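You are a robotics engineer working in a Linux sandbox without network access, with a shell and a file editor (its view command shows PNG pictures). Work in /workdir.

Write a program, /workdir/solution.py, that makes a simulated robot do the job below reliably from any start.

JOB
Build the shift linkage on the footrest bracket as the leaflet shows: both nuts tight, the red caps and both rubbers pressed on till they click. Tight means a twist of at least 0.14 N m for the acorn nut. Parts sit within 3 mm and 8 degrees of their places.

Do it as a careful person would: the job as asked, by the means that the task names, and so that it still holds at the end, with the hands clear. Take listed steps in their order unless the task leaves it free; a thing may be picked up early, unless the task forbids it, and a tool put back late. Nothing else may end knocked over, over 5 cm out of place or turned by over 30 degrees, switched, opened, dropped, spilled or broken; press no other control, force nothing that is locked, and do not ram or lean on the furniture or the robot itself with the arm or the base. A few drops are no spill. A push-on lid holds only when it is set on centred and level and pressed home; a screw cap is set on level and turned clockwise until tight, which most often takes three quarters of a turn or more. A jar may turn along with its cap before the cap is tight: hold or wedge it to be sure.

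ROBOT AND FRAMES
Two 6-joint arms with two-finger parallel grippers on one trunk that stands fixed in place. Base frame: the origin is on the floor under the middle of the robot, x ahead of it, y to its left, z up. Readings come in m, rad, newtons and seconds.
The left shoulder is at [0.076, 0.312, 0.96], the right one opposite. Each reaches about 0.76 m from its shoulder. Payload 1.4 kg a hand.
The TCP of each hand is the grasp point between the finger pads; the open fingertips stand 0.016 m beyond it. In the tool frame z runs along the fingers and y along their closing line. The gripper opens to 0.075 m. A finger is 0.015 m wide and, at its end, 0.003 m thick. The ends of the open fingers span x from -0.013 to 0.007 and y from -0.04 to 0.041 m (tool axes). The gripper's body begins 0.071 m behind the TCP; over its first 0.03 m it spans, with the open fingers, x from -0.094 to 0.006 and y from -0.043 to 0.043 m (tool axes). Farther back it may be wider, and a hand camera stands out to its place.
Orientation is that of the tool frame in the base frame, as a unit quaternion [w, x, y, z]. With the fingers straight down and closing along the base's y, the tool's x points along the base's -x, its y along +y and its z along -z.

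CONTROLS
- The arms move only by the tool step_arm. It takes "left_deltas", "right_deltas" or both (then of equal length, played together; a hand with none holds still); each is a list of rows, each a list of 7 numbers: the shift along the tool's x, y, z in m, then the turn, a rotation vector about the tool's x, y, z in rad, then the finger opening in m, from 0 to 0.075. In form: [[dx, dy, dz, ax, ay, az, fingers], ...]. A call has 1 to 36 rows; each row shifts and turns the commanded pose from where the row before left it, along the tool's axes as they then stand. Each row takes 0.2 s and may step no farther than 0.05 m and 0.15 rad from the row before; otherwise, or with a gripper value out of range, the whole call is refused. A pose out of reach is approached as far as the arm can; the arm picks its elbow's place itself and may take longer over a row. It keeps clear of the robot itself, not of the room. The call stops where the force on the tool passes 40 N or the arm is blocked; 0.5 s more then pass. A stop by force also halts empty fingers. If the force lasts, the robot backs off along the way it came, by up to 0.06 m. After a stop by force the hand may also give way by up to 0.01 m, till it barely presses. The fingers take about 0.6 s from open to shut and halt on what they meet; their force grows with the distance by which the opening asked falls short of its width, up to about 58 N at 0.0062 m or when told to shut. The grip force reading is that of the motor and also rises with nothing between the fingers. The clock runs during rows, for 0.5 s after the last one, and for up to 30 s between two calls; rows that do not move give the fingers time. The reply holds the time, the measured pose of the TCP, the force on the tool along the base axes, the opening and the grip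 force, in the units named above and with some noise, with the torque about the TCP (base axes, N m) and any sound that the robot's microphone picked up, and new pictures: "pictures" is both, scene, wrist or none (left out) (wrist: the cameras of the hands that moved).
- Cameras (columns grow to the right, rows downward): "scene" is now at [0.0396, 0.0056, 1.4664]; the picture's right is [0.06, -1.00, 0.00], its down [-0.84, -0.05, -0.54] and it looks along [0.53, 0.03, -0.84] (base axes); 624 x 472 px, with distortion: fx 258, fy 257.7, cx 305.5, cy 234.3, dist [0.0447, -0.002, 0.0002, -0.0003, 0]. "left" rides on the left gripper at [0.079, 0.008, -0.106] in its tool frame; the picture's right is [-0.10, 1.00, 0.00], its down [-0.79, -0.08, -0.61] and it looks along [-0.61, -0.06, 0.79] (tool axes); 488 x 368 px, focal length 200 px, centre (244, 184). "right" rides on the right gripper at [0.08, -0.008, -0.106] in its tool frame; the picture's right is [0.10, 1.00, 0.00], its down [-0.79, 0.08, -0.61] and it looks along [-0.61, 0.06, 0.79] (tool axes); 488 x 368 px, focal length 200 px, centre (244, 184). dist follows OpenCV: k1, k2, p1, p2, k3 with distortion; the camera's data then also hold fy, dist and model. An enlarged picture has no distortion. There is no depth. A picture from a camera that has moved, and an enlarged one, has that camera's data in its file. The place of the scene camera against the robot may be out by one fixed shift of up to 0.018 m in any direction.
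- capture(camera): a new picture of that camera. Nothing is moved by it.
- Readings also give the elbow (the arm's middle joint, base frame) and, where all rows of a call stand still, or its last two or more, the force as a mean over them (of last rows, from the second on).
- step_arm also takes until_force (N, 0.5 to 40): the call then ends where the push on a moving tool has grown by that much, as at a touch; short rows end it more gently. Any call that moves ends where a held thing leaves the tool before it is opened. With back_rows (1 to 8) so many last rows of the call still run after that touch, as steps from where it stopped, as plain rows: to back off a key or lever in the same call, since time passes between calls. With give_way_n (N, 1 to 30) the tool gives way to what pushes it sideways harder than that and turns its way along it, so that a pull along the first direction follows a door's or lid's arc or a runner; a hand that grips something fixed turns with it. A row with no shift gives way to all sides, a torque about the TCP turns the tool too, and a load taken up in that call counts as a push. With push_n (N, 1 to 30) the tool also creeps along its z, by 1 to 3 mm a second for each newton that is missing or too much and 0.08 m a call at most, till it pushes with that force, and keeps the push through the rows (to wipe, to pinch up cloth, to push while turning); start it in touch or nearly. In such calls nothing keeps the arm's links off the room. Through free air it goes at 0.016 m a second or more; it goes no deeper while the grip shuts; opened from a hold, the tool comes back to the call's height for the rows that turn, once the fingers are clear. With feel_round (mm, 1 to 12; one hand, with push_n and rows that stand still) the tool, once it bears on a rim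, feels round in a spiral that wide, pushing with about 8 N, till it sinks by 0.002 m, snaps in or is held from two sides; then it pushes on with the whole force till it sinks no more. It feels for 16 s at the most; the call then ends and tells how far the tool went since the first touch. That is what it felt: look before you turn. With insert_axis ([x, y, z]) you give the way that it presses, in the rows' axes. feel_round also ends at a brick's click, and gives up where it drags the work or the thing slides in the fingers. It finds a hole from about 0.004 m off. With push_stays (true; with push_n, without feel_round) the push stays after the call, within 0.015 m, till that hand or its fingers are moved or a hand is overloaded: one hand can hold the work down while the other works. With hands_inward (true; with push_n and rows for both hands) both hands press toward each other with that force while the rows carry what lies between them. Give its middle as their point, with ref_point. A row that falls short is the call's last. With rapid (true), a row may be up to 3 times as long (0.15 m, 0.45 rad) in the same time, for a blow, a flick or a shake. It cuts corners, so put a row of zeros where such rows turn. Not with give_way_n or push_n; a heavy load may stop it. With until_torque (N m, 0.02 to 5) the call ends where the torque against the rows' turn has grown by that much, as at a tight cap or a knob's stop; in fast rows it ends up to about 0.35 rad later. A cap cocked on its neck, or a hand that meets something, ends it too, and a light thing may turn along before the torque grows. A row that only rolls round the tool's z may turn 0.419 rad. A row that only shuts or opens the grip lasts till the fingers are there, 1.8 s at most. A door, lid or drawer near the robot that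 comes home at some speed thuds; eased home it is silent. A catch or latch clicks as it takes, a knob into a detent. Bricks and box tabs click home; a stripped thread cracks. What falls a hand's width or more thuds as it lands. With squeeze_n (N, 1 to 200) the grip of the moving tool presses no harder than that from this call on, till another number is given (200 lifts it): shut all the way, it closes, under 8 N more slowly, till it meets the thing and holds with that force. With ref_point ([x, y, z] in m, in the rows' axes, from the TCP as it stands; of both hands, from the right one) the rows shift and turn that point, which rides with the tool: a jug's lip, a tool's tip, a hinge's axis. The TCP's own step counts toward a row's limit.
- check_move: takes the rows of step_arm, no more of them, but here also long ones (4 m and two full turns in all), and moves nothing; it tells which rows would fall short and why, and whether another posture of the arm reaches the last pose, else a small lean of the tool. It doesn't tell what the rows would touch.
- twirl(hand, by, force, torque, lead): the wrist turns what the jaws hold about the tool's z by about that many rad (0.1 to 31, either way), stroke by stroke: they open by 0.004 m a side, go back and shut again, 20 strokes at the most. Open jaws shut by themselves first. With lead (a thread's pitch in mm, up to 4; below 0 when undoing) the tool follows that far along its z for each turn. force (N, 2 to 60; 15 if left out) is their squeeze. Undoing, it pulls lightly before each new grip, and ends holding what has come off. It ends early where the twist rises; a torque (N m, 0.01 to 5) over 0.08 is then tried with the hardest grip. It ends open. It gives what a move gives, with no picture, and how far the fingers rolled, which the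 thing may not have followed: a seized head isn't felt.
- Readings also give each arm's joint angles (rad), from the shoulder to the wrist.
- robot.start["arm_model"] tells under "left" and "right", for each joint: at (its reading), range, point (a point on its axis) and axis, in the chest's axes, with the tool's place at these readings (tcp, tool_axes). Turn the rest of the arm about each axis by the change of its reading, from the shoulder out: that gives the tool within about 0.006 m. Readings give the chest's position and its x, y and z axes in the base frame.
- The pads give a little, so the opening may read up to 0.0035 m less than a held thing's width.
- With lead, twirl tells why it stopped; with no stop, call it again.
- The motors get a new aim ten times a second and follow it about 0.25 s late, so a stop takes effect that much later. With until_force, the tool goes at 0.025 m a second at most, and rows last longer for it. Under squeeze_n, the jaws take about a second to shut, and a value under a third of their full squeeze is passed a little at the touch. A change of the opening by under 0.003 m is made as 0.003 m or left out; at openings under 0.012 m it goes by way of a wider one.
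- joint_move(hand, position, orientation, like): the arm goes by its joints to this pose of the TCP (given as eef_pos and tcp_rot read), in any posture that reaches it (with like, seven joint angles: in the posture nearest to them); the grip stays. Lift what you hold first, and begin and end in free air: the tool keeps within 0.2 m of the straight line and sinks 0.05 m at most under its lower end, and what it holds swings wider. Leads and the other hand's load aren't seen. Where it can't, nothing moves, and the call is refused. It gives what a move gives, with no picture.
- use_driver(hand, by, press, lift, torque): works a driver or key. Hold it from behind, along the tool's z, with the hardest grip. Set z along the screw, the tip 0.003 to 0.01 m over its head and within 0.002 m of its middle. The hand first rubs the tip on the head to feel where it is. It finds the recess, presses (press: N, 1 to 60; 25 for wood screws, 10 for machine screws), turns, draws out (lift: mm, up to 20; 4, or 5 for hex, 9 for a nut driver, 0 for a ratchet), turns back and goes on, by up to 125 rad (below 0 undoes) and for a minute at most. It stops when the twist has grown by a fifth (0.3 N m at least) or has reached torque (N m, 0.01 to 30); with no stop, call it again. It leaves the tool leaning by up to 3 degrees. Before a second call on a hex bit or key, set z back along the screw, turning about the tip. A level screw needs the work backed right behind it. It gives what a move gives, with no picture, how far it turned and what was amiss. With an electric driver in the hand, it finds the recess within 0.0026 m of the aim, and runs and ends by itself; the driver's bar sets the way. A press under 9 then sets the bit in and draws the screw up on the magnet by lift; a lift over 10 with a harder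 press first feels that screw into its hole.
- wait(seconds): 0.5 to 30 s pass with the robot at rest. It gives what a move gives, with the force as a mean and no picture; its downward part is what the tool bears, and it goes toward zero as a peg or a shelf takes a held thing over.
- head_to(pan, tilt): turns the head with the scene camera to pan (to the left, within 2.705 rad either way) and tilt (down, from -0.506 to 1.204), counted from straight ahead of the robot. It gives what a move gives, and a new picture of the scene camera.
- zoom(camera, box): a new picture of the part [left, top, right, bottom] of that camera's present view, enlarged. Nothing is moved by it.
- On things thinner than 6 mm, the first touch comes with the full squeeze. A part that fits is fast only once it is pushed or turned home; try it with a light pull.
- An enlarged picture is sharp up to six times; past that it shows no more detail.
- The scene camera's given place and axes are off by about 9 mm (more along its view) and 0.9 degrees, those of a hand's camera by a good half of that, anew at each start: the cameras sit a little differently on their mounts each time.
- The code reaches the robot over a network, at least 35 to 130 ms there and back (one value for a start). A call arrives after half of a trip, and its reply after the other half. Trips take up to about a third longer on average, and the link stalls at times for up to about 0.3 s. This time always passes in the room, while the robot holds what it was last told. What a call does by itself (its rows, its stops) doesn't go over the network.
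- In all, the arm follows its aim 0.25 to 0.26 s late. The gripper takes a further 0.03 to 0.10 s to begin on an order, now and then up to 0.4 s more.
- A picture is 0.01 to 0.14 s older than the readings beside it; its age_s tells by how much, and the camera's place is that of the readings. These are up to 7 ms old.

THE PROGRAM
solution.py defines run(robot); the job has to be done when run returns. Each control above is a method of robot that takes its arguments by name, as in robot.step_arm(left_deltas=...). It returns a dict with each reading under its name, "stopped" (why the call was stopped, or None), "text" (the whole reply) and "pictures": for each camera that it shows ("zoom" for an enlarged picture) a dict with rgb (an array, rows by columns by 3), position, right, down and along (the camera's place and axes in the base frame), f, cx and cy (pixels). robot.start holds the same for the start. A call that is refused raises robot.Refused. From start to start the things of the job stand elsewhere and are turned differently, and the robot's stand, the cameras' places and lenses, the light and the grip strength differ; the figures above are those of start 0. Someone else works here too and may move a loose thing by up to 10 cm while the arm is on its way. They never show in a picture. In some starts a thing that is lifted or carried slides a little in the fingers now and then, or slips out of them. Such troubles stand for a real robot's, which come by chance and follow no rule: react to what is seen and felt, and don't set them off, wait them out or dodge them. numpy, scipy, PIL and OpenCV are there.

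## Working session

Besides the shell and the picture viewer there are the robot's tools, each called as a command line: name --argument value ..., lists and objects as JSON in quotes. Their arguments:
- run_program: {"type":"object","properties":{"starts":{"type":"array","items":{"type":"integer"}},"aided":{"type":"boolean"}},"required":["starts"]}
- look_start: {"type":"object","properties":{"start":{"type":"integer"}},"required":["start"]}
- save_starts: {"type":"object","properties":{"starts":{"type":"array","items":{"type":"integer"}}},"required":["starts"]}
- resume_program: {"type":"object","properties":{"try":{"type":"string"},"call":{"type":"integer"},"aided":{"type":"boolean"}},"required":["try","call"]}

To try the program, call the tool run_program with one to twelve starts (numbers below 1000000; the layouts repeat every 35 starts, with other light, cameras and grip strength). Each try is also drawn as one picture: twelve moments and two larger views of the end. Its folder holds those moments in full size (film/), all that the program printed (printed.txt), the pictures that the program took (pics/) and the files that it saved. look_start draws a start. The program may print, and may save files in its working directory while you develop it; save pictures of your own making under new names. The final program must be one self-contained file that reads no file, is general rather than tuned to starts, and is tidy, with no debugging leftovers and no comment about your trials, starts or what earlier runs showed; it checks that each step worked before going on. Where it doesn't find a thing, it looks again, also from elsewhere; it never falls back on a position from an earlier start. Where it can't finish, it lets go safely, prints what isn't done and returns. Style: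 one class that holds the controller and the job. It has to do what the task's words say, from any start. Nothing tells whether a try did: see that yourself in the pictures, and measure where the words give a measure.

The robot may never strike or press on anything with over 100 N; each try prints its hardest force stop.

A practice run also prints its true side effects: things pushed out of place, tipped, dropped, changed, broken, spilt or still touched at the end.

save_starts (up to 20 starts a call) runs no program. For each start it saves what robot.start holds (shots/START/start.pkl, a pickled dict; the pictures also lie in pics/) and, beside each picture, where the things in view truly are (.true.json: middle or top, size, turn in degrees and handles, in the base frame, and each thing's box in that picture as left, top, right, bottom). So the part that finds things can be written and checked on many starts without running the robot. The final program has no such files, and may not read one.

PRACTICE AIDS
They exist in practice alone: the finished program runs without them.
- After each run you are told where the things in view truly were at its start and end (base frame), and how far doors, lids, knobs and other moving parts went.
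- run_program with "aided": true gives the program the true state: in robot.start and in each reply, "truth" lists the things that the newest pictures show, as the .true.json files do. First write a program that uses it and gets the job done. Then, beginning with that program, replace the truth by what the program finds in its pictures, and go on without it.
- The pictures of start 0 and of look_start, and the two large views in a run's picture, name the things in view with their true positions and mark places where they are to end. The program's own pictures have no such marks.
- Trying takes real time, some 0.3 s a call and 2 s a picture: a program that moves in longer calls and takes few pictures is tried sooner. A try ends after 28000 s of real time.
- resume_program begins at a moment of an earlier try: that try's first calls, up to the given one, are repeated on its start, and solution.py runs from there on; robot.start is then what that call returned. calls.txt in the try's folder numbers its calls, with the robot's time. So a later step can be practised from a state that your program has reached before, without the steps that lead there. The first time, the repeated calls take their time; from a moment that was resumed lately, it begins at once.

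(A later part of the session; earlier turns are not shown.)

```bash
cd /workdir; cat src/d_vision.py src/e_find.py
```

```text
# ---------------------------------------------------------------- matching shapes to pictures

def make_view(picture):
    axes = np.transpose([picture[name] for name in ("right", "down", "along")])
    rgb = np.asarray(picture["rgb"])
    return Record(rgb=rgb, f=picture["f"], centre=np.array([picture["cx"], picture["cy"]]) - 0.5,
                  size=np.array(rgb.shape[1::-1]), maps={},
                  pose=pose(np.array(picture["position"]) * 1000, Rotation.from_matrix(axes).as_matrix()),
                  tones=cv2.GaussianBlur(np.sqrt(rgb.astype(np.float32) + 8) * 16, (0, 0), 0.8))


def project(view, points):
    return points[..., :2] / np.maximum(points[..., 2:], 1e-3) * view.f + view.centre


def in_frame(view, pixels, margin=3):
    return ((pixels > margin) & (pixels < view.size - 1 - margin)).all(-1)


def moved(screens, T):
    return [(shape, T @ place, slack) for shape, place, slack in screens]


def outline(view, shape, T, screens=(), spacing=4):
    """Visible edge points of a shape at T (camera frame): indices, pixels and normals."""
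    eye = inv(T)[:3, 3]
    front, front2 = (((eye - shape.points) * n).sum(1) > 0 for n in shape.normals)
    index = np.flatnonzero(np.where(shape.smooth, front != front2, front | front2))
    points = apply(T, shape.points[index])
    pixels = project(view, points)
    normals = unit(project(view, points + 0.1 * shape.along[index] @ T[:3, :3].T) - pixels)[:, ::-1] * [1, -1]
    cells = np.c_[pixels // spacing, np.arctan2(*normals.T) % np.pi // 0.8] @ [1e6, 1e2, 1]
    keep = np.flatnonzero(in_frame(view, pixels) & (points[:, 2] > 10))
    keep = keep[~hidden(shape, eye, shape.points[index[keep]])]
    keep = keep[np.unique(cells[keep], return_index=True)[1]]
    for screen, place, slack in screens:
        back = inv(place)
        keep = keep[~hidden(screen, back[:3, 3], apply(back, points[keep]), slack)]
    return index[keep], pixels[keep], normals[keep]


def find_edges(view, pixels, normals, reach):
    """Distance along each normal to the likeliest edge, and that edge's weight."""
    steps = np.arange(-reach - 1, reach + 1.01, 0.5)
    profile = 0
    for side in (-1.5, 0, 1.5):
        spots = (pixels + side * normals[:, ::-1] * [1, -1])[:, None] + steps[:, None] * normals[:, None]
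        profile = profile + cv2.remap(view.tones, spots.astype(np.float32), None, cv2.INTER_LINEAR,
                                      borderMode=cv2.BORDER_REPLICATE)
    slope = np.linalg.norm(profile[:, 2:] - profile[:, :-2], axis=2) / 3
    a, b, c, steps = slope[:, :-2], slope[:, 1:-1], slope[:, 2:], steps[2:-2]
    merit = np.where((b >= a) & (b > c), np.sqrt(b) * np.exp(-0.5 * (steps / (0.6 * reach)) ** 2), 0)
    best = np.arange(len(pixels)), merit.argmax(1)
    weight = np.where(merit[best] > 0, np.clip((b[best] - 2.5) / 10, 0, 1), 0)
    shift = steps[best[1]] + 0.25 * (a - c)[best] / np.minimum((a - 2 * b + c)[best], -1e-6)
    return np.where(weight > 0, shift, 0), weight


def edge_maps(view, shrink):
    """How strongly each pixel shows an edge, for twelve directions."""
    if shrink not in view.maps:
        tones = cv2.resize(view.tones, None, fx=1 / shrink, fy=1 / shrink, interpolation=cv2.INTER_AREA)
        gx, gy = (cv2.Sobel(tones, cv2.CV_32F, k, 1 - k, scale=1 / 8) for k in (1, 0))
        xx, xy, yy = (gx * gx).sum(2), (gx * gy).sum(2), (gy * gy).sum(2)
        power = xx + yy + 1e-6
        strength = np.sqrt(power) / (np.sqrt(power) + 5)
        maps = []
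        for angle in np.arange(12) * np.pi / 6:
            response = strength * np.maximum(0, ((xx - yy) * np.cos(angle) + 2 * xy * np.sin(angle)) / power) ** 2
            maps.append(cv2.GaussianBlur(response, (0, 0), 1.1) - cv2.GaussianBlur(response, (0, 0), 7))
        view.maps[shrink] = np.array(maps, np.float32)
    return view.maps[shrink]


def best_shift(view, pixels, normals, reach, shrink=1):
    """The shift in pixels, up to reach, that lays an outline best on the picture, and its merit."""
    maps, r = edge_maps(view, shrink), int(reach / shrink)
    bins = np.round(np.arctan2(normals[:, 1], normals[:, 0]) / np.pi * 12).astype(int) % 12
    total = np.zeros((2 * r + 1, 2 * r + 1), np.float32)
    for (x, y), k in zip((np.round((pixels + 0.5) / shrink - 0.5).astype(int) - r).tolist(), bins):
        patch = maps[k, max(y, 0):max(y + 2 * r + 1, 0), max(x, 0):max(x + 2 * r + 1, 0)]
        top, left = max(-y, 0), max(-x, 0)
        total[top:top + patch.shape[0], left:left + patch.shape[1]] += patch
    row, column = np.unravel_index(total.argmax(), total.shape)
    return np.array([column - r, row - r]) * shrink, float(total[row, column])


def spread(shift, tilt):
    """A pose's covariance from its deviations along and about x, y and z."""
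    return np.diag(np.r_[np.broadcast_to(shift, 3), np.broadcast_to(tilt, 3)] ** 2 + 1e-10)


def target(shape, T, doubt=None, riding=False):
    """A shape to match; it rides with the camera's carrier or stands in the work frame."""
    return Record(shape=shape, pose=T, prior=T, doubt=doubt, riding=riding, score=0.0, count=0)


def match(views, carrier, doubt, mount, targets, screens=(), reaches=(6, 4, 3, 2, 2), start=None):
    """Fits the pose of a camera's carrier, and of the targets in doubt, to the pictures' edges.

    Screens ride with the carrier and only cover things. Returns the carrier's pose and the
    information that the pictures hold about it; targets get their pose and score.
    """
    T = carrier if start is None else start
    loose = [t for t in targets if t.doubt is not None]
    slots = {id(t): slice(6 * k + 6, 6 * k + 12) for k, t in enumerate(loose)}
    priors = np.zeros((6 * len(loose) + 6,) * 2)
    for k, covariance in enumerate([doubt] + [t.doubt for t in loose]):
        priors[6 * k:6 * k + 6, 6 * k:6 * k + 6] = np.linalg.inv(covariance)

    def seen_from(t):
        return inv(mount if t.riding else T @ mount)

    for reach in reaches:
        found = []
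        for t in targets:
            others = moved(screens, inv(mount)) + [(o.shape, seen_from(o) @ o.pose, 0.15) for o in targets if o is not t]
            for view in views:
                index, pixels, normals = outline(view, t.shape, seen_from(t) @ t.pose, others)
                if len(index):
                    shift, weight = find_edges(view, pixels, normals, reach)
                    found.append((t, view, index, pixels + shift[:, None] * normals, normals, weight))
        for _ in range(3):
            H = priors.copy()
            b = priors @ np.concatenate([gap(T, carrier)] + [gap(t.pose, t.prior) for t in loose])
            for t in targets:
                t.score = t.count = 0
            for t, view, index, edges, normals, weight in found:
                V, points = seen_from(t), apply(t.pose, t.shape.points[index])
                P = apply(V, points)
                miss = ((edges - project(view, P)) * normals).sum(1)
                scale = view.f / P[:, 2]
                slope = np.c_[normals, -(normals * P[:, :2]).sum(1) / P[:, 2]] * scale[:, None] @ V[:3, :3]
                J = np.zeros((len(index), len(b)))
                if not t.riding:
                    J[:, :6] = -np.c_[slope, np.cross(points - T[:3, 3], slope)]
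                if t.doubt is not None:
                    J[:, slots[id(t)]] = np.c_[slope, np.cross(points - t.pose[:3, 3], slope)]
                trust = weight / (1 + (miss / (0.3 * reach)) ** 2) ** 2 / (0.4 + 0.04 * scale ** 2)
                H += J.T @ (J * trust[:, None])
                b += J.T @ (trust * miss)
                t.score += (weight * (abs(miss) < 0.8 + 0.1 * scale)).sum()
                t.count += len(index)
            step = np.linalg.solve(H, b)
            T = nudged(T, step[:6])
            for t in loose:
                t.pose = nudged(t.pose, step[slots[id(t)]])
    for t in targets:
        t.score /= max(t.count, 1)
    return T, np.linalg.inv(np.linalg.inv(H)[:6, :6]) - priors[:6, :6]


def sweep(view, shape, guesses, reach, screens=(), shrink=1, keep=4):
    """The best of several guesses (camera frame), each slid across the picture by up to reach pixels."""
    found = []
    for T in guesses:
        index, pixels, normals = outline(view, shape, T, screens, 3 + 2 * shrink)
        if len(index) > 10:
            shift, merit = best_shift(view, pixels, normals, reach, shrink)
            middle = apply(T, shape.points[index]).mean(0)
            shifted = middle + np.r_[shift, 0] * middle[2] / view.f
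            found.append((merit / len(index) ** 0.5, pose(R=rot(np.cross(unit(middle), unit(shifted)))) @ T))
    return [T for _, T in sorted(found, key=lambda item: -item[0])[:keep]]


def likely_poses(T, doubt, count):
    draws = np.random.default_rng(0).normal(size=(count // 2, 6)) @ np.linalg.cholesky(doubt).T
    return nudged(T, np.vstack([np.zeros(6), draws, -draws]))


def find_carrier(views, carrier, doubt, mount, targets, screens, guesses, reach, shrink=1):
    """Like match, from a rough start: the first target, the station, is swept for in the first view."""
    best = (-1, carrier)
    swept = sweep(views[0], targets[0].shape, guesses, reach, moved(screens, inv(mount)), shrink)
    for T in [inv(carrier @ mount), *swept]:
        T, _ = match(views[:1], carrier, doubt, mount, targets[:1], screens, (7, 5, 3, 2), inv(mount @ T))
        best = max(best, (targets[0].score, T), key=lambda item: item[0])
    return match(views, carrier, doubt, mount, targets, screens, (5, 3, 2, 2), best[1])


def find_tool(view, T, doubt, mount, targets, screens):
    """The tool's pose from one wide view; the more it is in doubt, the more guesses are tried."""
    blur = np.sqrt(np.trace(doubt[:3, :3]) + 150 ** 2 * np.trace(doubt[3:, 3:]))
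    if blur < 2:
        return match([view], T, doubt, mount, targets, screens, (6, 4, 3))[0]
    guesses = inv(likely_poses(T, 2 * doubt, int(min(5 * blur, 50))) @ mount)
    return find_carrier([view], T, 4 * doubt, mount, targets, screens, guesses, min(4 + 3 * blur, 35))[0]


def refit(views, carrier, mount, lost, targets, screens, doubt):
    """Looks for one of the targets afresh, from many guesses; the carrier's pose is taken as known."""
    screens = screens + [(t.shape, t.pose if t.riding else inv(carrier) @ t.pose, 0.15)
                         for t in targets if t is not lost]
    tries = [target(lost.shape, lost.pose, doubt, lost.riding) for _ in range(21)]
    for attempt, guess in zip(tries, likely_poses(lost.pose, doubt, 20)):
        attempt.pose = guess
        match(views, carrier, spread(0, 0), mount, [attempt], screens, (6, 4, 2))
    best = max(tries, key=lambda t: t.score * t.count / (t.count + 40) * (1.1 if t is tries[0] else 1))
    lost.pose = lost.prior = best.pose


def along_sight(part, fitted, eye, down):
    """A held part's fitted pose, slid along the line of sight toward where it was gripped.

    Its size in a picture tells its distance poorly, and if it has slid in the fingers, then downward.
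    """
    middle = part.shape.points.mean(0)
    spot = apply(fitted, middle)
    ray = spot - eye
    by_grip = ray @ np.linalg.inv(0.5 ** 2 * np.eye(3) + 2 ** 2 * np.outer(down, down))
    by_size = part.shape.points.var(0).sum() / 0.12 ** 2
    return pose(ray * (by_grip @ (apply(part.grip, middle) - spot)) / (by_grip @ ray + by_size)) @ fitted


def find_mount(view, opening, nominal):
    """A hand camera's pose on its tool, from its view of the fingers at a known opening."""
    fingers = target(make_shape(finger_solids(1, opening) + finger_solids(-1, opening)), EYE)
    guesses = [inv(nominal @ pose([0, 0, depth])) for depth in (-8, -4, 0, 4, 8)]
    return find_carrier([view], nominal, spread(4, 0.006), EYE, [fingers], (), guesses, 0.11 * view.f)[0]


def plan_view(views, camera, area, scale=1.0):
    """The pictures of one camera joined into one that looks straight down on an area."""
    eye = camera[:3, 3]
    flat = pose(eye, np.diag([1.0, -1, -1]))
    size = (np.array([area[1] - area[0], area[3] - area[2]]) * scale).astype(int)
    view = Record(f=scale * eye[2], centre=np.array([eye[0] - area[0], area[3] - eye[1]]) * scale, size=size,
                  pose=flat, maps={}, tones=np.zeros((size[1], size[0], 3), np.float32))
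    grid = np.dstack([*np.meshgrid(np.arange(size[0]), np.arange(size[1])), np.zeros(size[::-1])])
    rays = (grid - np.r_[view.centre, -view.f]) @ (inv(camera) @ flat)[:3, :3].T
    for source in views:
        pixels = project(source, rays).astype(np.float32)
        inside = in_frame(source, pixels) | (source is views[0])
        view.tones[inside] = cv2.remap(source.tones, pixels, None, cv2.INTER_LINEAR,
                                       borderMode=cv2.BORDER_REPLICATE)[inside]
    return view


def silhouette(view, shape, T):
    mask = np.zeros(view.size[::-1], np.uint8)
    for s in shape.solids:
        cv2.fillConvexPoly(mask, cv2.convexHull(project(view, apply(T, s.corners)).round().astype(np.int32)), 1)
    return mask


def grown(image, radius):
    return cv2.dilate(image, cv2.getStructuringElement(cv2.MORPH_ELLIPSE, (2 * radius + 1,) * 2))


def sweep_level(view, camera, part, screens, reach):
    """A part's pose moved and turned on the level to where the view shows it best."""
    middle = apply(part.pose, part.shape.points.mean(0))
    spun = part.way.turned and [-0.2, -0.1, 0, 0.1, 0.2] or [0]
    guesses = [pose(middle) @ turn(EZ, yaw) @ pose(-middle) @ part.pose for yaw in spun]
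    eye, found = camera[:3, 3], []
    pixels = reach * view.f / np.linalg.norm(middle - eye)
    for T in sweep(view, part.shape, inv(camera) @ guesses, pixels, screens, keep=2):
        motion = camera @ T @ inv(part.pose)
        ray = apply(motion, middle) - eye
        found.append(pose(eye + ray * (middle[2] - eye[2]) / ray[2]) @ turn(EZ, heading(motion) * part.way.turned)
                     @ pose(-middle) @ part.pose)
    return found


def log_colours(plan):
    """The plan view's log colours, counted from the grey of the bracket's plate."""
    logs = np.log(np.maximum(plan.tones ** 2 / 256 - 5, 1))
    spots = project(plan, apply(inv(plan.pose), np.linspace([-45, -120, 13], [-45, 120, 13], 60))).astype(int)
    return logs - np.median(logs[spots[:, 1], spots[:, 0]], axis=0)


def ramp(values, zero, one):
    return np.clip((values - zero) / (one - zero), 0, 1).astype(np.float32)


def tint_maps(plan):
    """How much each spot looks like a cap, the bushing, a nut, or anything but the blue tray and green mat."""
    red, green, blue = cv2.split(log_colours(plan))
    glitter = cv2.GaussianBlur(abs(green - cv2.GaussianBlur(green, (0, 0), 2.5)), (0, 0), 1.5)
    strange = ramp(np.maximum(green, blue) - red, 0.2, 0.06)
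    return {"cap": ramp(red - green, 0.4, 0.7), "bushing": ramp(green - blue, 0.25, 0.55),
            "nut": ramp(glitter, 0.03, 0.15) * grown(cv2.blur(strange, (3, 3)), 5), "any": strange}


def bulky(mask):
    """Those regions of a mask that are wider than any part."""
    return cv2.morphologyEx(mask.astype(np.uint8), cv2.MORPH_OPEN, cv2.getStructuringElement(cv2.MORPH_ELLIPSE, (57, 57)))


def clutter_map(scene):
    """Heights of what stands round the tray: the leaflet leans back, and other things are low."""
    x, y = np.meshgrid(*(np.arange(size) + corner for size, corner in zip(MAP_SIZE, MAP_CORNER)))
    ground = np.dstack([x, y, np.full(x.shape, MAT_LEVEL)])
    pixels = project(scene.plan, apply(inv(scene.plan.pose), ground)).astype(np.float32)
    strange, yellow = (cv2.remap(cv2.blur(scene.tints[name], (5, 5)), pixels, None, cv2.INTER_NEAREST,
                                 borderMode=cv2.BORDER_REPLICATE) > 0.4 for name in ("any", "bushing"))
    strange &= x > TRAY[1]
    depth = np.maximum.accumulate(bulky(strange & ~yellow) | (x > 200) & (abs(y) > 500), axis=1).cumsum(1)
    heights = np.where(depth > 0, np.minimum(10 + 1.8 * depth, 270), MAT_LEVEL)
    return np.maximum(heights, np.where(bulky(strange) | (abs(y) > 432) & (x > -170), 50, MAT_LEVEL)).astype(np.int16)


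def stencil(plan, shape, T):
    """Weights that take the mean inside a shape less the mean round it, and their corner in the plan view."""
    mask = silhouette(plan, shape, inv(plan.pose) @ T)
    x, y, width, height = cv2.boundingRect(mask)
    mask = np.pad(mask[y:y + height, x:x + width], 6)
    ring = grown(mask, 6) - grown(mask, 1)
    return (mask / max(mask.sum(), 1) - ring / max(ring.sum(), 1)).astype(np.float32), np.array([x, y]) - 6


def best_fit(plan, tint, shape, T, reach):
    """The greatest contrast of a shape in a tint map when it is shifted by up to reach, and its pose there."""
    weights, corner = stencil(plan, shape, T)
    size = np.array(weights.shape[::-1]) + 2 * reach
    patch = cv2.warpAffine(tint, np.c_[np.eye(2), reach - corner], tuple(map(int, size)), flags=cv2.INTER_NEAREST)
    _, contrast, _, best = cv2.minMaxLoc(cv2.matchTemplate(patch, weights, cv2.TM_CCORR))
    scale = (plan.pose[2, 3] - apply(T, shape.points.mean(0))[2]) / plan.f
    return contrast, pose([*(np.array(best) - reach) * [scale, -scale], 0]) @ T


def candidates(plan, tint, kind):
    """Parts at the likeliest few places on the tray and the mat."""
    shape, found = KINDS[kind].shape, []
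    for way in KINDS[kind].rests:
        radius = np.linalg.norm(apply(way.pose, shape.points)[:, :2], axis=1).max()
        span = np.pi if way.lying else 2 * np.pi / KINDS[kind].symmetry
        for x, y, yaw in product((-65, 155), (-330, -110, 110, 330), np.arange(0, span, min(6 / radius, 0.35))):
            found.append((*best_fit(plan, tint, shape, pose([x, y, -1]) @ turn(EZ, yaw) @ way.pose, 112), way))
    parts = []
    for contrast, T, way in sorted(found, key=lambda item: -item[0]):
        spot = apply(T, shape.points.mean(0))
        near = sum(np.linalg.norm(apply(part.pose, shape.points.mean(0)) - spot) < 25 for part in parts)
        if len(parts) < 9 and near < 3 and contrast > 0.2:
            T = raised(T, ground_level(*spot[:2]) + 1)
            parts.append(make_part(kind, best_fit(plan, tint, shape, T, 8)[1], way))
    return parts


def end_for_end(part):
    """The pose of a part that is turned round about the upright through its middle."""
    middle = apply(part.pose, (part.shape.points.min(0) + part.shape.points.max(0)) / 2)
    return pose(middle) @ turn(EZ, np.pi) @ pose(-middle) @ part.pose


def level_doubt(part):
    return spread((4, 4, 0.3), (0.001, 0.001, 0.1 if part.way.turned else 0.001))


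def hollowness(view, shape, T):
    """Above zero if the end at a part's origin is shaded like a hole, below if it is even; zero if it is unseen."""
    bore = np.linalg.norm(shape.points[:, :2], axis=1).min()
    spots = np.vstack([np.c_[circle(share * bore), np.zeros(32)] for share in (0.3, 0.5, 0.7, 0.85)])
    pixels = project(view, apply(T, spots)).astype(np.float32)
    if unit(inv(T)[:3, 3])[2] > -0.28 or not in_frame(view, pixels).all():
        return 0
    return np.clip((cv2.remap(view.tones, pixels[None], None, cv2.INTER_LINEAR).mean(2).std() - 5.7) / 15, -0.15, 0.15)


def best_level_fit(part, guesses, views, camera, screens=(), reaches=(6, 4, 3, 2)):
    tries = [target(part.shape, guess, level_doubt(part)) for guess in guesses]
    for attempt in tries:
        match(views, camera, spread(0, 0), EYE, [attempt], screens, reaches)
    return max(tries, key=lambda t: t.score, default=target(part.shape, part.pose))


def right_way_round(part, view, camera, screens=()):
    """Fits a lying part both ways round and keeps the likelier; earlier views count through its trust."""
    fits = [best_level_fit(part, T @ pose(np.outer([-4, -2, 0, 2, 4], EZ)), [view], camera, screens)
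            for T in (part.pose, end_for_end(part))]
    kept, turned = (fit.score + hollowness(view, part.shape, inv(camera) @ fit.pose) for fit in fits)
    trust = part.trust / 2 + kept - turned
    best = fits[0] if trust >= 0 else fits[1]
    part.pose, part.trust = best.pose, abs(trust)
    return best


def overview(views, camera):
    """What one camera shows of the bench: a wide view first, then close ones."""
    plan = plan_view(views, camera, PLAN_AREA)
    return Record(close=views[1:], camera=camera, plan=plan, tints=tint_maps(plan))


def rate(part, scene, tint):
    """Fits a loose part to the close views; its merit counts both edges and tint."""
    spot = apply(inv(scene.camera) @ part.pose, part.shape.points.mean(0))
    view = min(scene.close, key=lambda view: np.linalg.norm(project(view, spot) - view.size / 2))
    if part.way.lying:
        best = right_way_round(part, view, scene.camera)
    else:
        guesses = [part.pose, *sweep_level(view, scene.camera, part, (), 9)]
        best = best_level_fit(part, guesses, scene.close, scene.camera)
    part.pose = best.pose
    part.merit = best.score + best_fit(scene.plan, tint, part.shape, part.pose, 2)[0]


def free_tint(scene, kind, things):
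    """The tint map for a kind of part, without what the known things and the leaflet cover."""
    taken = bulky(scene.tints["any"] > 0.5)
    for shape, T in things:
        taken |= silhouette(scene.plan, shape, inv(scene.plan.pose) @ T)
    return scene.tints.get(kind, scene.tints["any"]) * (grown(taken, 3) == 0)
```

```bash
cd /workdir; cat src/f_arm.py src/g_plan.py src/h_steps.py
```

```text
# ---------------------------------------------------------------- where an arm truly is

# An arm's faults: six joint offsets, six joint sags, and a step each for base, tool and play.
PLAY = np.r_[1.5, 1.5, 1.2, np.full(3, 0.3 * DEG)]
USUAL_FAULTS = np.r_[np.zeros(7), -0.3, -0.6, -0.75, np.zeros(20)] * DEG
FAULT_SPREAD = np.r_[np.array([0.6, 1.2, 1, 2.3, 1.4, 2.3, 0.01, 1, 1, 1, 1, 0.01]) * DEG,
                     12, 12, 12, 0.3 * DEG, 0.3 * DEG, 1.2 * DEG, 1, 1, 1, np.full(3, 0.2 * DEG), PLAY]
STIFFNESS = np.repeat((80e3, 10e3), 3)  # N mm for each rad by which a joint's aim leads its reading


def make_arm(hand, chain):
    side = 1 if hand == "left" else -1
    return Record(hand=hand, side=side, chain=chain, q=chain.at, base=EYE, mount=None, opening=75, held=None,
                  faults=USUAL_FAULTS.copy(), doubt=np.diag(FAULT_SPREAD ** 2), strain=np.zeros(6),
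                  parked=backward(chain, pose([230, side * 500, 1000]) @ downward(side * 0.5)))


def joint_errors(arm, q, faults):
    T, J = forward(arm.chain, q)
    weight = apply(T, [-35, 0, -120]) - T[..., :3, 3]
    load = J[..., 2, :] + J[..., 3, :] * weight[..., 1:2] - J[..., 4, :] * weight[..., :1]
    return faults[..., :6] + faults[..., 6:12] * load / 300


def true_pose(arm, q=None, faults=None):
    q, faults = arm.q if q is None else q, arm.faults if faults is None else faults
    T = forward(arm.chain, q + joint_errors(arm, q, faults))[0]
    return nudged(nudged(arm.base, faults[..., 12:18]) @ T @ nudged(EYE, faults[..., 18:24]), faults[..., 24:])


def joints_for(arm, T):
    """The joint readings at which the tool truly stands at T; NaN where it cannot."""
    base, tool, play = arm.faults[12:].reshape(3, 6)
    q = backward(arm.chain, inv(nudged(arm.base, base)) @ nudged(T, -play) @ inv(nudged(EYE, tool)))
    return q - joint_errors(arm, np.nan_to_num(q), arm.faults)


def load_slopes(arm, point):
    """The joint torques that make the tool push along, and twist about, the work frame's axes at a point."""
    steps = gap(true_pose(arm) @ pose(point), true_pose(arm, arm.q + np.eye(6) * 1e-3) @ pose(point))
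    return steps * 1e3


def strain_for(arm, force, point):
    return load_slopes(arm, point)[:, 2] * -force / STIFFNESS


def aim_depth(arm):
    """How far the joints' aims lie below the tool."""
    return true_pose(arm)[2, 3] - true_pose(arm, arm.q + arm.strain)[2, 3]


def fault_slopes(arm):
    return gap(true_pose(arm), true_pose(arm, faults=arm.faults + np.diag(FAULT_SPREAD) / 100)).T / FAULT_SPREAD * 100


def pose_doubt(arm):
    slopes = fault_slopes(arm)
    return slopes @ arm.doubt @ slopes.T


def note_motion(arm, q):
    """Takes new joint readings; what was known about the play fades as the joints move."""
    travel = abs(q - arm.q).sum()
    if travel > 1e-3:
        keep = np.r_[np.ones(24), np.full(6, 0.96 * np.exp(-travel / 0.8))]
        arm.faults = arm.faults * keep
        arm.doubt = arm.doubt * np.outer(keep, keep) + np.diag((1 - keep ** 2) * FAULT_SPREAD ** 2)
    arm.q = q


def note_sighting(arm, T, information):
    """A Kalman update of the faults by a tool pose that match has found."""
    before = pose_doubt(arm)
    after = np.linalg.inv(np.linalg.inv(before) + information)
    gain = arm.doubt @ fault_slopes(arm).T @ np.linalg.inv(before)
    arm.faults = arm.faults + gain @ gap(true_pose(arm), T)
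    arm.faults[24:] += gap(true_pose(arm), T)
    arm.doubt = arm.doubt - gain @ (before - after) @ gain.T


# ---------------------------------------------------------------- planning

MAP_CORNER, MAP_SIZE = np.array([-260, -600]), np.array([720, 1200])
MARGINS = np.array([2, 4, 7, 12, 18])


def height_maps(things, clutter):
    """Heights of everything on the bench, widened by each of the margins."""
    heights = clutter.copy()
    tray = np.round(rectangle(297, 657, (25, 0), 18) - MAP_CORNER).astype(np.int32)
    cv2.fillConvexPoly(heights, tray, 0)
    cv2.polylines(heights, [tray], True, 8, 3)
    tops = [apply(T, s.corners) for shape, T in things for s in shape.solids]
    for corners in tops:
        layer = np.full_like(heights, MAT_LEVEL)
        hull = cv2.convexHull(np.round(corners[:, :2] - MAP_CORNER).astype(np.int32))
        np.maximum(heights, cv2.fillConvexPoly(layer, hull, int(round(corners[:, 2].max()))), out=heights)
    maps = [heights]
    for growth in np.diff(MARGINS, prepend=0):
        maps.append(grown(maps[-1], int(growth)))
    return np.array(maps[1:])


def overhead(maps, points, margins):
    """How high the points are above the maps with the given margin indices."""
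    cells = np.clip(np.round(points[..., :2] - MAP_CORNER).astype(int), 0, MAP_SIZE - 1)
    return points[..., 2] - maps[margins, cells[..., 1], cells[..., 0]]


def posture_cost(arm, q):
    room, elbow = joint_room(arm.chain, q), np.nan_to_num(q[..., 2])
    cost = np.maximum(0, 1 - room / 0.35) ** 2 + 2 * np.maximum(0, 1 - elbow / 1.0) ** 2
    return np.where((room > 0.07) & (elbow > 0.42), cost, np.inf)


def stance_cost(arm, maps, T, opening, rise):
    """The cost of working with the tool at T after coming straight down by rise; inf where it cannot."""
    cost = np.where((abs(T[..., 2, 1]) < 0.7) & (T[..., 2, 2] < 0.05), 0.0, np.inf)
    for height in (0, rise):
        if np.isfinite(cost).any():
            cost[np.isfinite(cost)] += posture_cost(arm, joints_for(arm, raised(T[np.isfinite(cost)], height))) / 2
    good, opening = np.flatnonzero(np.isfinite(cost)), np.broadcast_to(opening, cost.shape)
    for chunk in np.array_split(good, len(good) // 500 + 1):
        placed = apply(T.reshape(-1, 4, 4)[chunk], hand_points(opening.flat[chunk]))
        close = [(overhead(maps, placed, HAND_MARGINS + k) < (3.5 + 2 * k) * HAND_MARGINS).sum(1) for k in range(3)]
        cost.flat[chunk] += np.where(close[0], np.inf, 0.1 * np.sqrt(close[1:]).sum(0))
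    return cost


def best_turns(arm, maps, places, symmetry, grips, widths, gaps, rise, stroke=0):
    """For each place of a part and each grip: the least cost, with its tool pose and opening.

    With a stroke, the hand also has to be free to turn clockwise by that angle.
    """
    T = places[:, None, None] @ turns(symmetry) @ grips[:, None]
    cost = np.array([stance_cost(arm, maps, T, widths[:, None] + extra, rise) + 0.8 * k for k, extra in enumerate(gaps)])
    if stroke:
        cost = np.mean([np.roll(cost, k, -1) for k in range(round(stroke * symmetry / 2 / np.pi) + 1)], 0)
        cost += 6 * (1 + T[..., 2, 2])
    best = cost.min(0).argmin(-1)[..., None]
    cost = np.take_along_axis(cost, best[None], -1)[..., 0]
    return Record(cost=cost.min(0), opening=widths + np.array(gaps)[cost.argmin(0)],
                  tool=np.take_along_axis(T, best[..., None, None], 2)[:, :, 0])


def transfers(arms, maps, kind, way, starts, goals, goal_symmetry, rise, stroke=0):
    """The cheapest way to carry a part from each start to each goal in one grip."""
    plans = {}
    for arm in arms:
        pick = best_turns(arm, maps, starts, kind.symmetry, way.grips, way.widths, (15, 8), 45)
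        usable = np.flatnonzero(np.isfinite(pick.cost).any(0))
        if len(usable):
            place = best_turns(arm, maps, goals, goal_symmetry, way.grips[usable], way.widths[usable], (8,), rise, stroke)
            cost = (pick.cost + way.costs)[:, None, usable] + place.cost
            for (i, j), k in np.ndenumerate(cost.argmin(-1)):
                if cost[i, j, k] < (plans[i, j].cost if (i, j) in plans else np.inf):
                    first, last = pick.tool[i, usable[k]], place.tool[j, k]
                    plans[i, j] = Record(cost=cost[i, j, k], arm=arm, width=way.widths[usable[k]],
                                         opening=pick.opening[i, usable[k]], pick=first, place=last,
                                         goal=last @ inv(first) @ starts[i])
    return plans


def free_places(maps, kind, way):
    """Poses on the tray at which a part can be set down for a new grip."""
    spots = [[x, y, 0] for x, y in product((-85, -20, 50), (-270, -200, -80, 0, 80, 190, 260))]
    places = (pose(spots)[:, None] @ turns(18 if way.turned else 1) @ way.pose).reshape(-1, 4, 4)
    points = apply(places, kind.shape.points[::8]) * [1, 1, 0]
    return places[(overhead(maps, points, 2) >= 0).all(1)]


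def plan_step(arms, maps, part, step, seat):
    """The next transfer for a step: to the seat, or else to a place from where a new grip gets there."""
    kind, start, goal = KINDS[part.kind], part.pose[None], raised(seat, step.short)[None]
    needs = step.turns, step.rise, STROKE if part.kind == "nut" else 0
    plans = [Record(**vars(plan), way=None, total=plan.cost)
             for plan in transfers(arms, maps, kind, part.way, start, goal, *needs).values()]
    for way in () if plans and plans[0].cost < 3 else kind.rests:
        places = free_places(maps, kind, way)
        onward = transfers(arms, maps, kind, way, places, goal, *needs)
        if onward:
            places, costs = places[[i for i, _ in onward]], [plan.cost for plan in onward.values()]
            for (_, j), plan in transfers(arms, maps, kind, part.way, start, places, kind.symmetry, 30).items():
                plans.append(Record(**vars(plan), way=way, total=plan.cost + costs[j] + 1.5))
    if not plans:
        raise RuntimeError(f"no grip brings the {part.kind} to its place")
    return min(plans, key=lambda plan: plan.total)


def shun(way, grip):
    """Makes a grip that has failed, and those like it, a later choice."""
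    tips = apply(way.pose @ way.grips, 16 * EZ)[:, 2] - apply(way.pose @ grip, 16 * EZ)[2]
    way.costs = way.costs + (np.linalg.norm(gap(way.grips, grip)[:, 3:], axis=1) < 0.2) + 0.7 * (abs(tips) < 1.3)


def drawn_back(T, distance):
    """A tool pose moved upward at right angles to the fingers' closing line."""
    return pose(distance * unit(EZ - T[2, 1] * T[:3, 1])) @ T


def aligned(T, goal, free):
    """The goal for a part at T; a free part keeps its own turn about its axis."""
    if not free:
        return goal
    normal = np.cross(T[:3, 2], goal[:3, 2])
    return pose(goal[:3, 3], rot(unit(normal) * np.arctan2(np.linalg.norm(normal), T[:3, 2] @ goal[:3, 2])) @ T[:3, :3])


def rod_pose(eye, other, rise):
    """The rod with its first eye at a point and its second toward another point, higher by rise."""
    along = unit(eye - other - rise * EZ)
    across = unit(np.cross(along, EZ))
    return pose(eye - 70 * along, np.transpose([across, along, np.cross(across, along)]))


def plan_press(arms, maps, top, rise):
    """An arm, and its tool's pose with the shut fingertips on a point."""
    yaws, leans = np.meshgrid(np.arange(ROUND) * 2 * np.pi / ROUND, np.arange(0, 41, 10) * DEG)
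    tips = np.multiply.outer(np.where(leans > 0, 5, 0.5), EX) + 16 * EZ
    T = (pose(top) @ downward(yaws, leans) @ pose(-tips)).reshape(-1, 4, 4)
    costs = np.array([stance_cost(arm, maps, T, 0, rise) + 4 * (1 + T[:, 2, 2]) for arm in arms])
    if not np.isfinite(costs.min()):
        raise RuntimeError("no hand can get on top of the part")
    hand, best = np.unravel_index(costs.argmin(), costs.shape)
    return arms[hand], T[best]


def line(A, B, spacing=20):
    step = gap(A, B)
    count = int(max(np.linalg.norm(step[:3]) / spacing, np.linalg.norm(step[3:]) / 0.1)) + 2
    return nudged(A, np.outer(np.linspace(0, 1, count), step))


def joint_line(arm, a, b):
    fine = forward(arm.chain, np.linspace(a, b, 21))[0]
    steps = gap(fine[:-1], fine[1:])
    count = max(np.linalg.norm(steps[:, :3], axis=1).max() / 25, np.linalg.norm(steps[:, 3:], axis=1).max() / 0.11)
    return np.linspace(a, b, int(20 * count) + 2)


def route(arm, maps, goal):
    """Joint readings from here to a pose: straight up as far as needed, across, and straight down."""
    points = hand_points(arm.opening)
    if arm.held:
        points = np.vstack([points, apply(arm.held.pose, arm.held.shape.points[::12])])

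    def clearance(path):
        path = np.vstack([np.linspace(a, b, 3) for a, b in zip(path, path[1:])])
        return overhead(maps, apply(true_pose(arm, path), points), 3).min()

    def climbs(T):
        paths = [joints_for(arm, line(T, raised(T, height))) for height in (0, 25, 50, 80, 120, 160)]
        return [path for path in paths if joint_room(arm.chain, path).min() > 0.02 and path[:, 2].min() > 0.25]

    pairs = sorted(product(climbs(true_pose(arm)) or [arm.q[None]], climbs(goal)), key=lambda pair: sum(map(len, pair)))
    for lift, (up, down) in product((0, 0.25, 0.5), pairs):
        shoulder = np.eye(6)[1] * -lift
        stops = np.array([up[-1], up[-1] + shoulder, down[-1] + shoulder, down[-1]] if lift else [up[-1], down[-1]])
        if np.isfinite(stops).all():
            across = np.vstack([joint_line(arm, a, b) for a, b in zip(stops, stops[1:])])
            if clearance(across) > 14:
                return np.vstack([up[:-1], across, down[-2::-1]])
    raise RuntimeError(f"the {arm.hand} arm finds no free way")


# ---------------------------------------------------------------- the job

def make_step(name, kind, on, seat, entry, snug=None, short=0, turns=None):
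    """A part that goes down a stud to its seat, which is given in the frame of an earlier step's part.

    The stud stands entry above the seat and fits closely from snug down; the hand lets go short of the seat.
    The part may go on at so many turns of heading.
    """
    return Record(name=name, kind=kind, on=on, seat=pose(seat), entry=entry, snug=snug or entry, short=short,
                  rise=entry - short + 20, turns=turns or KINDS[kind].symmetry)


STEPS = [
    make_step("bushing", "bushing", None, (*PIVOT, 26), 29.8),
    make_step("lever", "lever", None, (*PIVOT, 30), 25.8, snug=12),
    make_step("washer", "washer", None, (*PIVOT, 42), 13.8, short=5),
    make_step("shift arm", "arm", None, (*SHAFT, 26), 29.8, snug=16.7),
    make_step("pivot nut", "nut", None, (*PIVOT, 45), 10.8, turns=ROUND),
    make_step("shaft nut", "nut", None, (*SHAFT, 45), 10.8, turns=ROUND),
    make_step("rod", "rod", "shift arm", (-CRANK, 70, 16), 16.3, turns=1),
    make_step("lever's cap", "cap", "lever", (-CRANK, 0, 20), 8),
    make_step("shift arm's cap", "cap", "shift arm", (-CRANK, 0, 24), 8.4),
    make_step("peg rubber", "peg rubber", None, (*POST, 26), 80.5, short=15),
    make_step("toe rubber", "toe rubber", "lever", (*TOE, 12), 36, short=8),
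]


PLAN_AREA = (-190, 370, -460, 460)
CALIBRATION_STANCES = [((-70, 110, 170), -0.2, 0.25), ((-90, -40, 110), -0.9, 0.1), ((-100, -60, 100), 0.4, 0.6),
                       ((-10, 230, 150), -1.3, 0.3), ((-70, -30, 170), -0.3, 0.8)]
LOOKOUTS = [((-60, 230, 170), 0, 0), ((30, 210, 170), 0, 0.35)]
TRIES = 10
STROKE = 60 * DEG
PITCH = 1.5
THREAD_START = 8.5
TAPS = [(0, 4), (0, 7), (1.2, 5), (-1.2, 5), (0, 12), (2.4, 6), (-2.4, 6)]  # shift of the aim, push in N
TIGHT = 0.14
PUSH_FITS = ("cap", "peg rubber", "toe rubber")
GAINS = np.repeat((0.65, 0.45), 3)
SPRING = 0.5  # N for each mm by which the tool is aimed into what it touches
SEARCH_ORDER = ["cap", "bushing", "lever", "peg rubber", "arm", "rod", "toe rubber", "washer", "nut"]
HELD_DOUBT = spread((1, 0.3, 1), (0.008, 0.03, 0.02))
SLIDE_DOUBT = spread((3, 0.3, 3), (0.02, 0.1, 0.03))
LOOSE_LEVER_DOUBT = spread((0.05, 0.05, 0.2), (0.02, 0.03, 0.04))
SWIVEL_DOUBT = spread(0.01, (0.0001, 0.0001, 0.03))
```

```bash
cd /workdir; sed -n 1,330p src/i_ctrl.py
```

```text
class Fitter:
    """Drives the robot through the job."""

    def __init__(self, robot):
        self.robot = robot
        self.readings, self.clicks = {}, 0
        chest = np.array(robot.start["chest position"])
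        self.arms = [make_arm(hand, make_chain(robot.start["arm_model"][hand], chest)) for hand in HANDS]
        self.head = self.clutter = self.maps = None
        self.loose, self.built, self.empty_spots = [], {}, []
        self.take_in(robot.start)

    # ------------------------------------------------------------ talking to the robot

    def call(self, name, **arguments):
        try:
            reply = getattr(self.robot, name)(**arguments)
        except self.robot.Refused as refusal:
            raise RuntimeError(f"the robot refused: {refusal}") from refusal
        self.take_in(reply)
        return reply

    def take_in(self, reply):
        self.readings.update(reply)
        self.clicks += len(re.findall(r"heard:.*(?:snap|click)", reply["text"]))
        for arm in self.arms:
            q = backward(arm.chain, self.read_pose(arm))
            note_motion(arm, q if np.isfinite(q).all() else np.delete(self.reading(arm, "joint angles"), 2))

    def reading(self, arm, name):
        return np.array(self.readings[f"{arm.hand}_{name}"])

    def width(self, arm):
        return 1000 * float(self.reading(arm, "width"))

    def read_pose(self, arm):
        R = Rotation.from_quat(np.roll(self.reading(arm, "tcp_rot"), -1)).as_matrix()
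        return pose(self.reading(arm, "eef_pos") * 1000, R)

    def picture(self, camera):
        return make_view(self.call("capture", camera=camera)["pictures"][camera])

    def zoom(self, camera, view, pixel, factor):
        half = view.size / 2 / factor
        middle = np.clip(pixel, half, view.size - half)
        return make_view(self.call("zoom", camera=camera, box=[*map(float, middle - half), *map(float, middle + half)])
                         ["pictures"]["zoom"])

    # ------------------------------------------------------------ moving

    def follow(self, arm, path, **options):
        """Plays a path of joint readings as steps of the tool; returns why it was stopped, or None."""
        if not np.isfinite(path).all():
            raise RuntimeError(f"the {arm.hand} arm cannot reach that far")
        start, poses = arm.q, forward(arm.chain, path + arm.strain)[0]
        steps = inv(poses[:-1]) @ poses[1:]
        rows = np.c_[steps[:, :3, 3] / 1000, rotvec(steps[:, :3, :3]),
                     np.full(len(steps), 0 if arm.held else arm.opening / 1000)]
        for first in range(0, len(rows), 36):
            reply = self.call("step_arm", **{f"{arm.hand}_deltas": rows[first:first + 36].tolist()}, **options)
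            if arm.held and self.width(arm) < arm.held.width / 2:
                lost, arm.held, arm.opening, arm.strain = arm.held, None, 0, np.zeros(6)
                raise RuntimeError(f"the {lost.kind} has slipped out of the fingers")
            if reply["stopped"]:
                arm.strain = np.zeros(6)
                return reply["stopped"]
        arm.strain = arm.strain + (path[-1] - path[0]) - (arm.q - start)
        return None

    def move(self, arm, goal, spacing=10, push=0, point=(0, 0, 0)):
        """Goes straight to a pose, and presses down at a point of the tool by push newtons more."""
        path = joints_for(arm, line(true_pose(arm), goal, spacing))
        return self.follow(arm, path + np.linspace(0, strain_for(arm, push, point), len(path)))

    def go_toward(self, arm, goal, **options):
        """Goes straight toward a pose as far as the arm reaches."""
        path = joints_for(arm, line(true_pose(arm), goal, 5))
        count = np.cumprod(joint_room(arm.chain, path) > 0).sum()
        if count > 1:
            self.follow(arm, path[:count], **options)

    def back_off(self, arm, distance):
        self.go_toward(arm, drawn_back(true_pose(arm), distance))

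    def stand(self, arm, rows=1, **options):
        return self.follow(arm, np.tile(arm.q, (rows + 1, 1)), **options)

    def relax(self, arm):
        """Takes back what the joints' aims have run ahead while the tool was held up."""
        self.follow(arm, np.linspace(arm.q, arm.q - arm.strain, 4))

    def travel(self, arm, goal):
        arm.strain = np.zeros(6)
        stop = self.follow(arm, route(arm, self.maps, goal))
        arm.strain = np.zeros(6)
        if stop:
            raise RuntimeError(f"the {arm.hand} arm was stopped on its way: {stop}")

    def park(self, arm):
        if abs(arm.q - arm.parked).max() > 0.1:
            self.travel(arm, true_pose(arm, arm.parked))

    def open_hand(self, arm, opening):
        arm.held, arm.opening = None, opening
        self.stand(arm, 2)

    def settle(self, arm, goal, tolerance):
        """Corrects by the joint readings until the tool is near a goal; True if it was there already.

        A tool that is held up from below is not pressed on.
        """
        for count in range(6):
            error = gap(true_pose(arm), goal)
            if aim_depth(arm) > 10:
                error[2] = max(error[2], 0)
            if (abs(error) < np.repeat(tolerance, (2, 1, 3))).all():
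                return count == 0
            self.move(arm, nudged(true_pose(arm), error * np.where(abs(error) > np.repeat((3, 0.02), 3), 1, GAINS)))
        return False

    def guide(self, arm, aim, tolerance, part=None):
        """Corrects and looks until the tool is where aim() wants it."""
        for _ in range(4):
            if self.settle(arm, aim(), tolerance):
                return
            self.look(arm, part)

    # ------------------------------------------------------------ seeing

    def find_station(self):
        """Finds the station with the head camera and tells the arms where they stand."""
        for arm in self.arms:
            self.follow(arm, joint_line(arm, arm.q, arm.parked))
        for pan in (0.15, -0.25, 0.55):
            wide = make_view(self.call("head_to", pan=pan, tilt=0.98)["pictures"]["scene"])
            view = self.zoom("scene", wide, wide.centre, 465 / wide.f)
            station = target(STATION, EYE)
            guesses = [inv(view.pose) @ turn(EZ, pan - 0.15) @ pose([x, y, 744]) @ turn(EZ, yaw + 0.15 - pan)
                       for x, y, yaw in product((400, 480, 560), (-80, 20, 120, 220), (-0.06, 0, 0.06))]
            self.head, _ = find_carrier([view], inv(guesses[16]), spread(200, 0.3), EYE, [station], (), guesses, 45, 2)
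            if station.score > 0.3:
                self.head_views()
                work = view.pose @ inv(self.head)
                for arm in self.arms:
                    arm.base = pose(self.head[:3, 3]) @ turn(EZ, -heading(work)) @ pose(-view.pose[:3, 3])
                return
        raise RuntimeError("the bracket is not in sight")

    def close_views(self, name, wide, camera, focal_length):
        return [self.zoom(name, wide, project(wide, apply(inv(camera), spot)), focal_length / wide.f)
                for spot in product((-70, 130), (-290, 0, 290), (0,))]

    def head_views(self):
        wide = self.picture("scene")
        views = [self.zoom("scene", wide, wide.centre, 465 / wide.f), *self.close_views("scene", wide, self.head, 1400)]
        self.head, _ = match(views, self.head, spread(20, 0.03), EYE, [target(STATION, EYE)],
                             reaches=(20, 15, 11, 8, 5, 3, 2))
        return views

    def survey(self):
        """Finds the loose parts with the head camera, first where they were last seen."""
        for arm in self.arms:
            self.park(arm)
        scene = overview(self.head_views(), self.head)
        self.clutter = clutter_map(scene)
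        perched = [make_part(kind, pose(spot), KINDS[kind].rests[0]) for kind, spot in PERCHES.items()]
        known, self.loose = self.loose + perched, []
        for part in known:
            if part.kind in self.unseen():
                before = part.merit
                rate(part, scene, scene.tints.get(part.kind, scene.tints["any"]))
                if part.merit > max(before - 0.25, 0.7):
                    self.loose.append(part)
        self.seek(scene, self.unseen())

    def unseen(self):
        """The kinds of the parts that are neither built in nor found."""
        kinds = [step.kind for step in STEPS if step.name not in self.built]
        for part in self.loose:
            kinds.remove(part.kind)
        return sorted(kinds, key=SEARCH_ORDER.index)

    def seek(self, scene, kinds):
        for kind in kinds:
            things = [(FIXTURES, EYE)] + [(part.shape, part.pose) for part in [*self.loose, *self.built.values()]]
            tint = free_tint(scene, kind, things)
            parts = candidates(scene.plan, tint, kind)
            for part in parts:
                rate(part, scene, tint)
            best = max(parts, default=None, key=lambda part: part.merit - 0.3 * sum(
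                np.linalg.norm(part.pose[:3, 3] - spot) < 10 for spot in self.empty_spots))
            if best and best.merit > 0.8:
                self.loose.append(best)
        self.update_maps()

    def stances(self, arm, choices):
        """The tool poses, given for the left hand, that an arm can take on its own side."""
        T = np.array([pose(np.multiply(spot, [1, arm.side, 1])) @ downward(yaw * arm.side, lean)
                      for spot, yaw, lean in choices])
        return T[np.isfinite(stance_cost(arm, self.maps, T, 75, 0))]

    def find(self, kind):
        """The loose parts of a kind; where the head sees none, the hands look from over the tray."""
        self.survey()
        for arm in self.arms:
            for T in self.stances(arm, LOOKOUTS):
                if not any(part.kind == kind for part in self.loose):
                    arm.opening = 75
                    self.travel(arm, T)
                    self.look(arm, close=False)
                    wide, camera = self.picture(arm.hand), true_pose(arm) @ arm.mount
                    self.seek(overview([wide, *self.close_views(arm.hand, wide, camera, 500)], camera), [kind])
            self.park(arm)
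        return [part for part in self.loose if part.kind == kind]

    def update_maps(self, without=None):
        parts = [part for part in [*self.loose, *self.built.values()] if part is not without]
        self.maps = height_maps([(STATION, EYE)] + [(part.shape, part.pose) for part in parts], self.clutter)

    def calibrate(self, arm):
        """Finds the hand camera on its tool, and the arm's faults from views of the station."""
        self.open_hand(arm, 75)
        wide = self.picture(arm.hand)
        nominal = pose([79.5, 7.8 * arm.side, -106.2], (inv(self.read_pose(arm)) @ wide.pose)[:3, :3])
        view = self.zoom(arm.hand, wide, (244, 230), 2.2)
        arm.mount = find_mount(view, self.width(arm), nominal)
        seen = 0
        for T in self.stances(arm, CALIBRATION_STANCES):
            self.travel(arm, T)
            seen += self.look(arm, close=False) > 0.35
        self.park(arm)
        if seen < 2:
            raise RuntimeError(f"the {arm.hand} hand's camera does not find the bracket")

    def close_up(self, arm, wide, point):
        return self.zoom(arm.hand, wide, project(wide, apply(inv(arm.mount), point)), 2.6)

    def look(self, arm, part=None, close=True):
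        """Updates the poses of the tool, of what it holds, of what is built and of one loose part.

        Parts that are marked as astray are searched for. Returns the station's score.
        """
        views = [self.picture(arm.hand)]
        T, doubt = true_pose(arm), pose_doubt(arm)
        screens = hand_screens(self.width(arm))
        things = [*self.built.values(), *filter(None, [arm.held])]
        station = target(STATION, EYE)
        targets = [station] + [target(p.shape, p.pose, p.doubt, riding=p is arm.held) for p in things]
        start = find_tool(views[0], T, doubt, arm.mount, targets, screens)
        if part:
            camera, covers = start @ arm.mount, moved(screens, inv(arm.mount))
            guesses = sweep_level(views[0], camera, part, covers, 5 if part.score else 18)
            things.append(part)
            targets.append(best_level_fit(part, guesses, views, camera, covers, (4, 3, 2)))
        if close:
            focus = mouth(part, inv(start)) if part else mouth(arm.held, EYE) if arm.held else [0, 0, 18]
            views.append(self.close_up(arm, views[0], focus))
        T, information = match(views, T, doubt, arm.mount, targets, screens, (4, 3, 2, 2), start)
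        if arm.held and targets[len(self.built) + 1].score < 0.8 * arm.held.score:
            arm.held.astray = SLIDE_DOUBT
        lost = [(thing, found) for thing, found in zip(things, targets[1:]) if thing.astray is not None]
        for thing, found in lost:
            refit(views, T, arm.mount, found, targets, screens, thing.astray)
            thing.astray, thing.pose = None, found.pose
        if lost:
            T, information = match(views, true_pose(arm), doubt, arm.mount, targets, screens, (3, 2, 2), T)
        if station.score > 0.3:
            note_sighting(arm, T, information)
        for thing, found in zip(things, targets[1:]):
            thing.score = found.score
            if found.score > 0.3 and found.doubt is not None:
                thing.pose = found.pose
                if thing is part:
                    thing.pose = true_pose(arm) @ inv(T) @ found.pose
                elif thing is arm.held:
                    thing.pose = along_sight(thing, found.pose, arm.mount[:3, 3], T[2, :3])
        return station.score

    # ------------------------------------------------------------ handling

    def check_direction(self, arm, part):
        """Makes sure, from close by, which end of a lying part is the open one."""
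        T, axis = true_pose(arm), part.pose[:3, 2]
        view = self.close_up(arm, self.picture(arm.hand), apply(inv(T) @ part.pose, part.shape.points.mean(0)))
        part.trust += 0.1
        right_way_round(part, view, T @ arm.mount, moved(hand_screens(self.width(arm)), inv(arm.mount)))
        if part.pose[:3, 2] @ axis < 0:
            part.trust = 1.0
            raise RuntimeError(f"the {part.kind} lies the other way round")

    def approach(self, arm, part, grip):
        """Brings the open fingers round a loose part, and sees to it that it is still there."""
        surveyed, part.score = part.pose, 0.0
        self.travel(arm, drawn_back(part.pose @ grip, 45))
        self.look(arm, part)
        if part.way.lying and part.score > 0.3:
            self.check_direction(arm, part)
        for distance, tolerance in ((30, (3, 5, 0.02)), (10, (2, 3, 0.015)), (0, (1.6, 1, 0.012))):
            self.guide(arm, lambda: drawn_back(part.pose @ grip, distance), tolerance, part)
            if distance and part.score < 0.3 or (abs(gap(surveyed, part.pose)) > np.repeat((15, 0.3), 3)).any():
                self.forget(part)
                self.empty_spots.append(surveyed[:3, 3])
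                self.back_off(arm, 45 - distance)
                raise RuntimeError(f"the {part.kind} is not where it was seen")

    def forget(self, part):
        self.loose = [other for other in self.loose if other is not part]

    def pick(self, part, plan):
        arm, grip = plan.arm, inv(part.pose) @ plan.pick
        arm.opening = plan.opening
        self.update_maps()
        self.approach(arm, part, grip)
        arm.opening = 0
        self.stand(arm, 3, squeeze_n=KINDS[part.kind].squeeze)
        if abs(self.width(arm) - plan.width + 1) > 4:
            shun(part.way, grip)
            self.open_hand(arm, max(plan.opening, self.width(arm) + 6))
            self.back_off(arm, 45)
            raise RuntimeError(f"the fingers did not shut on the {part.kind}")
        self.look(arm, part)
        offset = (inv(true_pose(arm)) @ part.pose @ grip)[:3, 3] * [1, 0, 1]
        held = arm.held = make_part(part.kind, pose(offset) @ inv(grip), part.way)
        held.grip, held.doubt, held.width, held.trust = held.pose, HELD_DOUBT, plan.width, part.trust
        arm.opening = self.width(arm)
        self.forget(part)
        self.update_maps()
        self.go_toward(arm, raised(true_pose(arm), 25))
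        self.look(arm)
```

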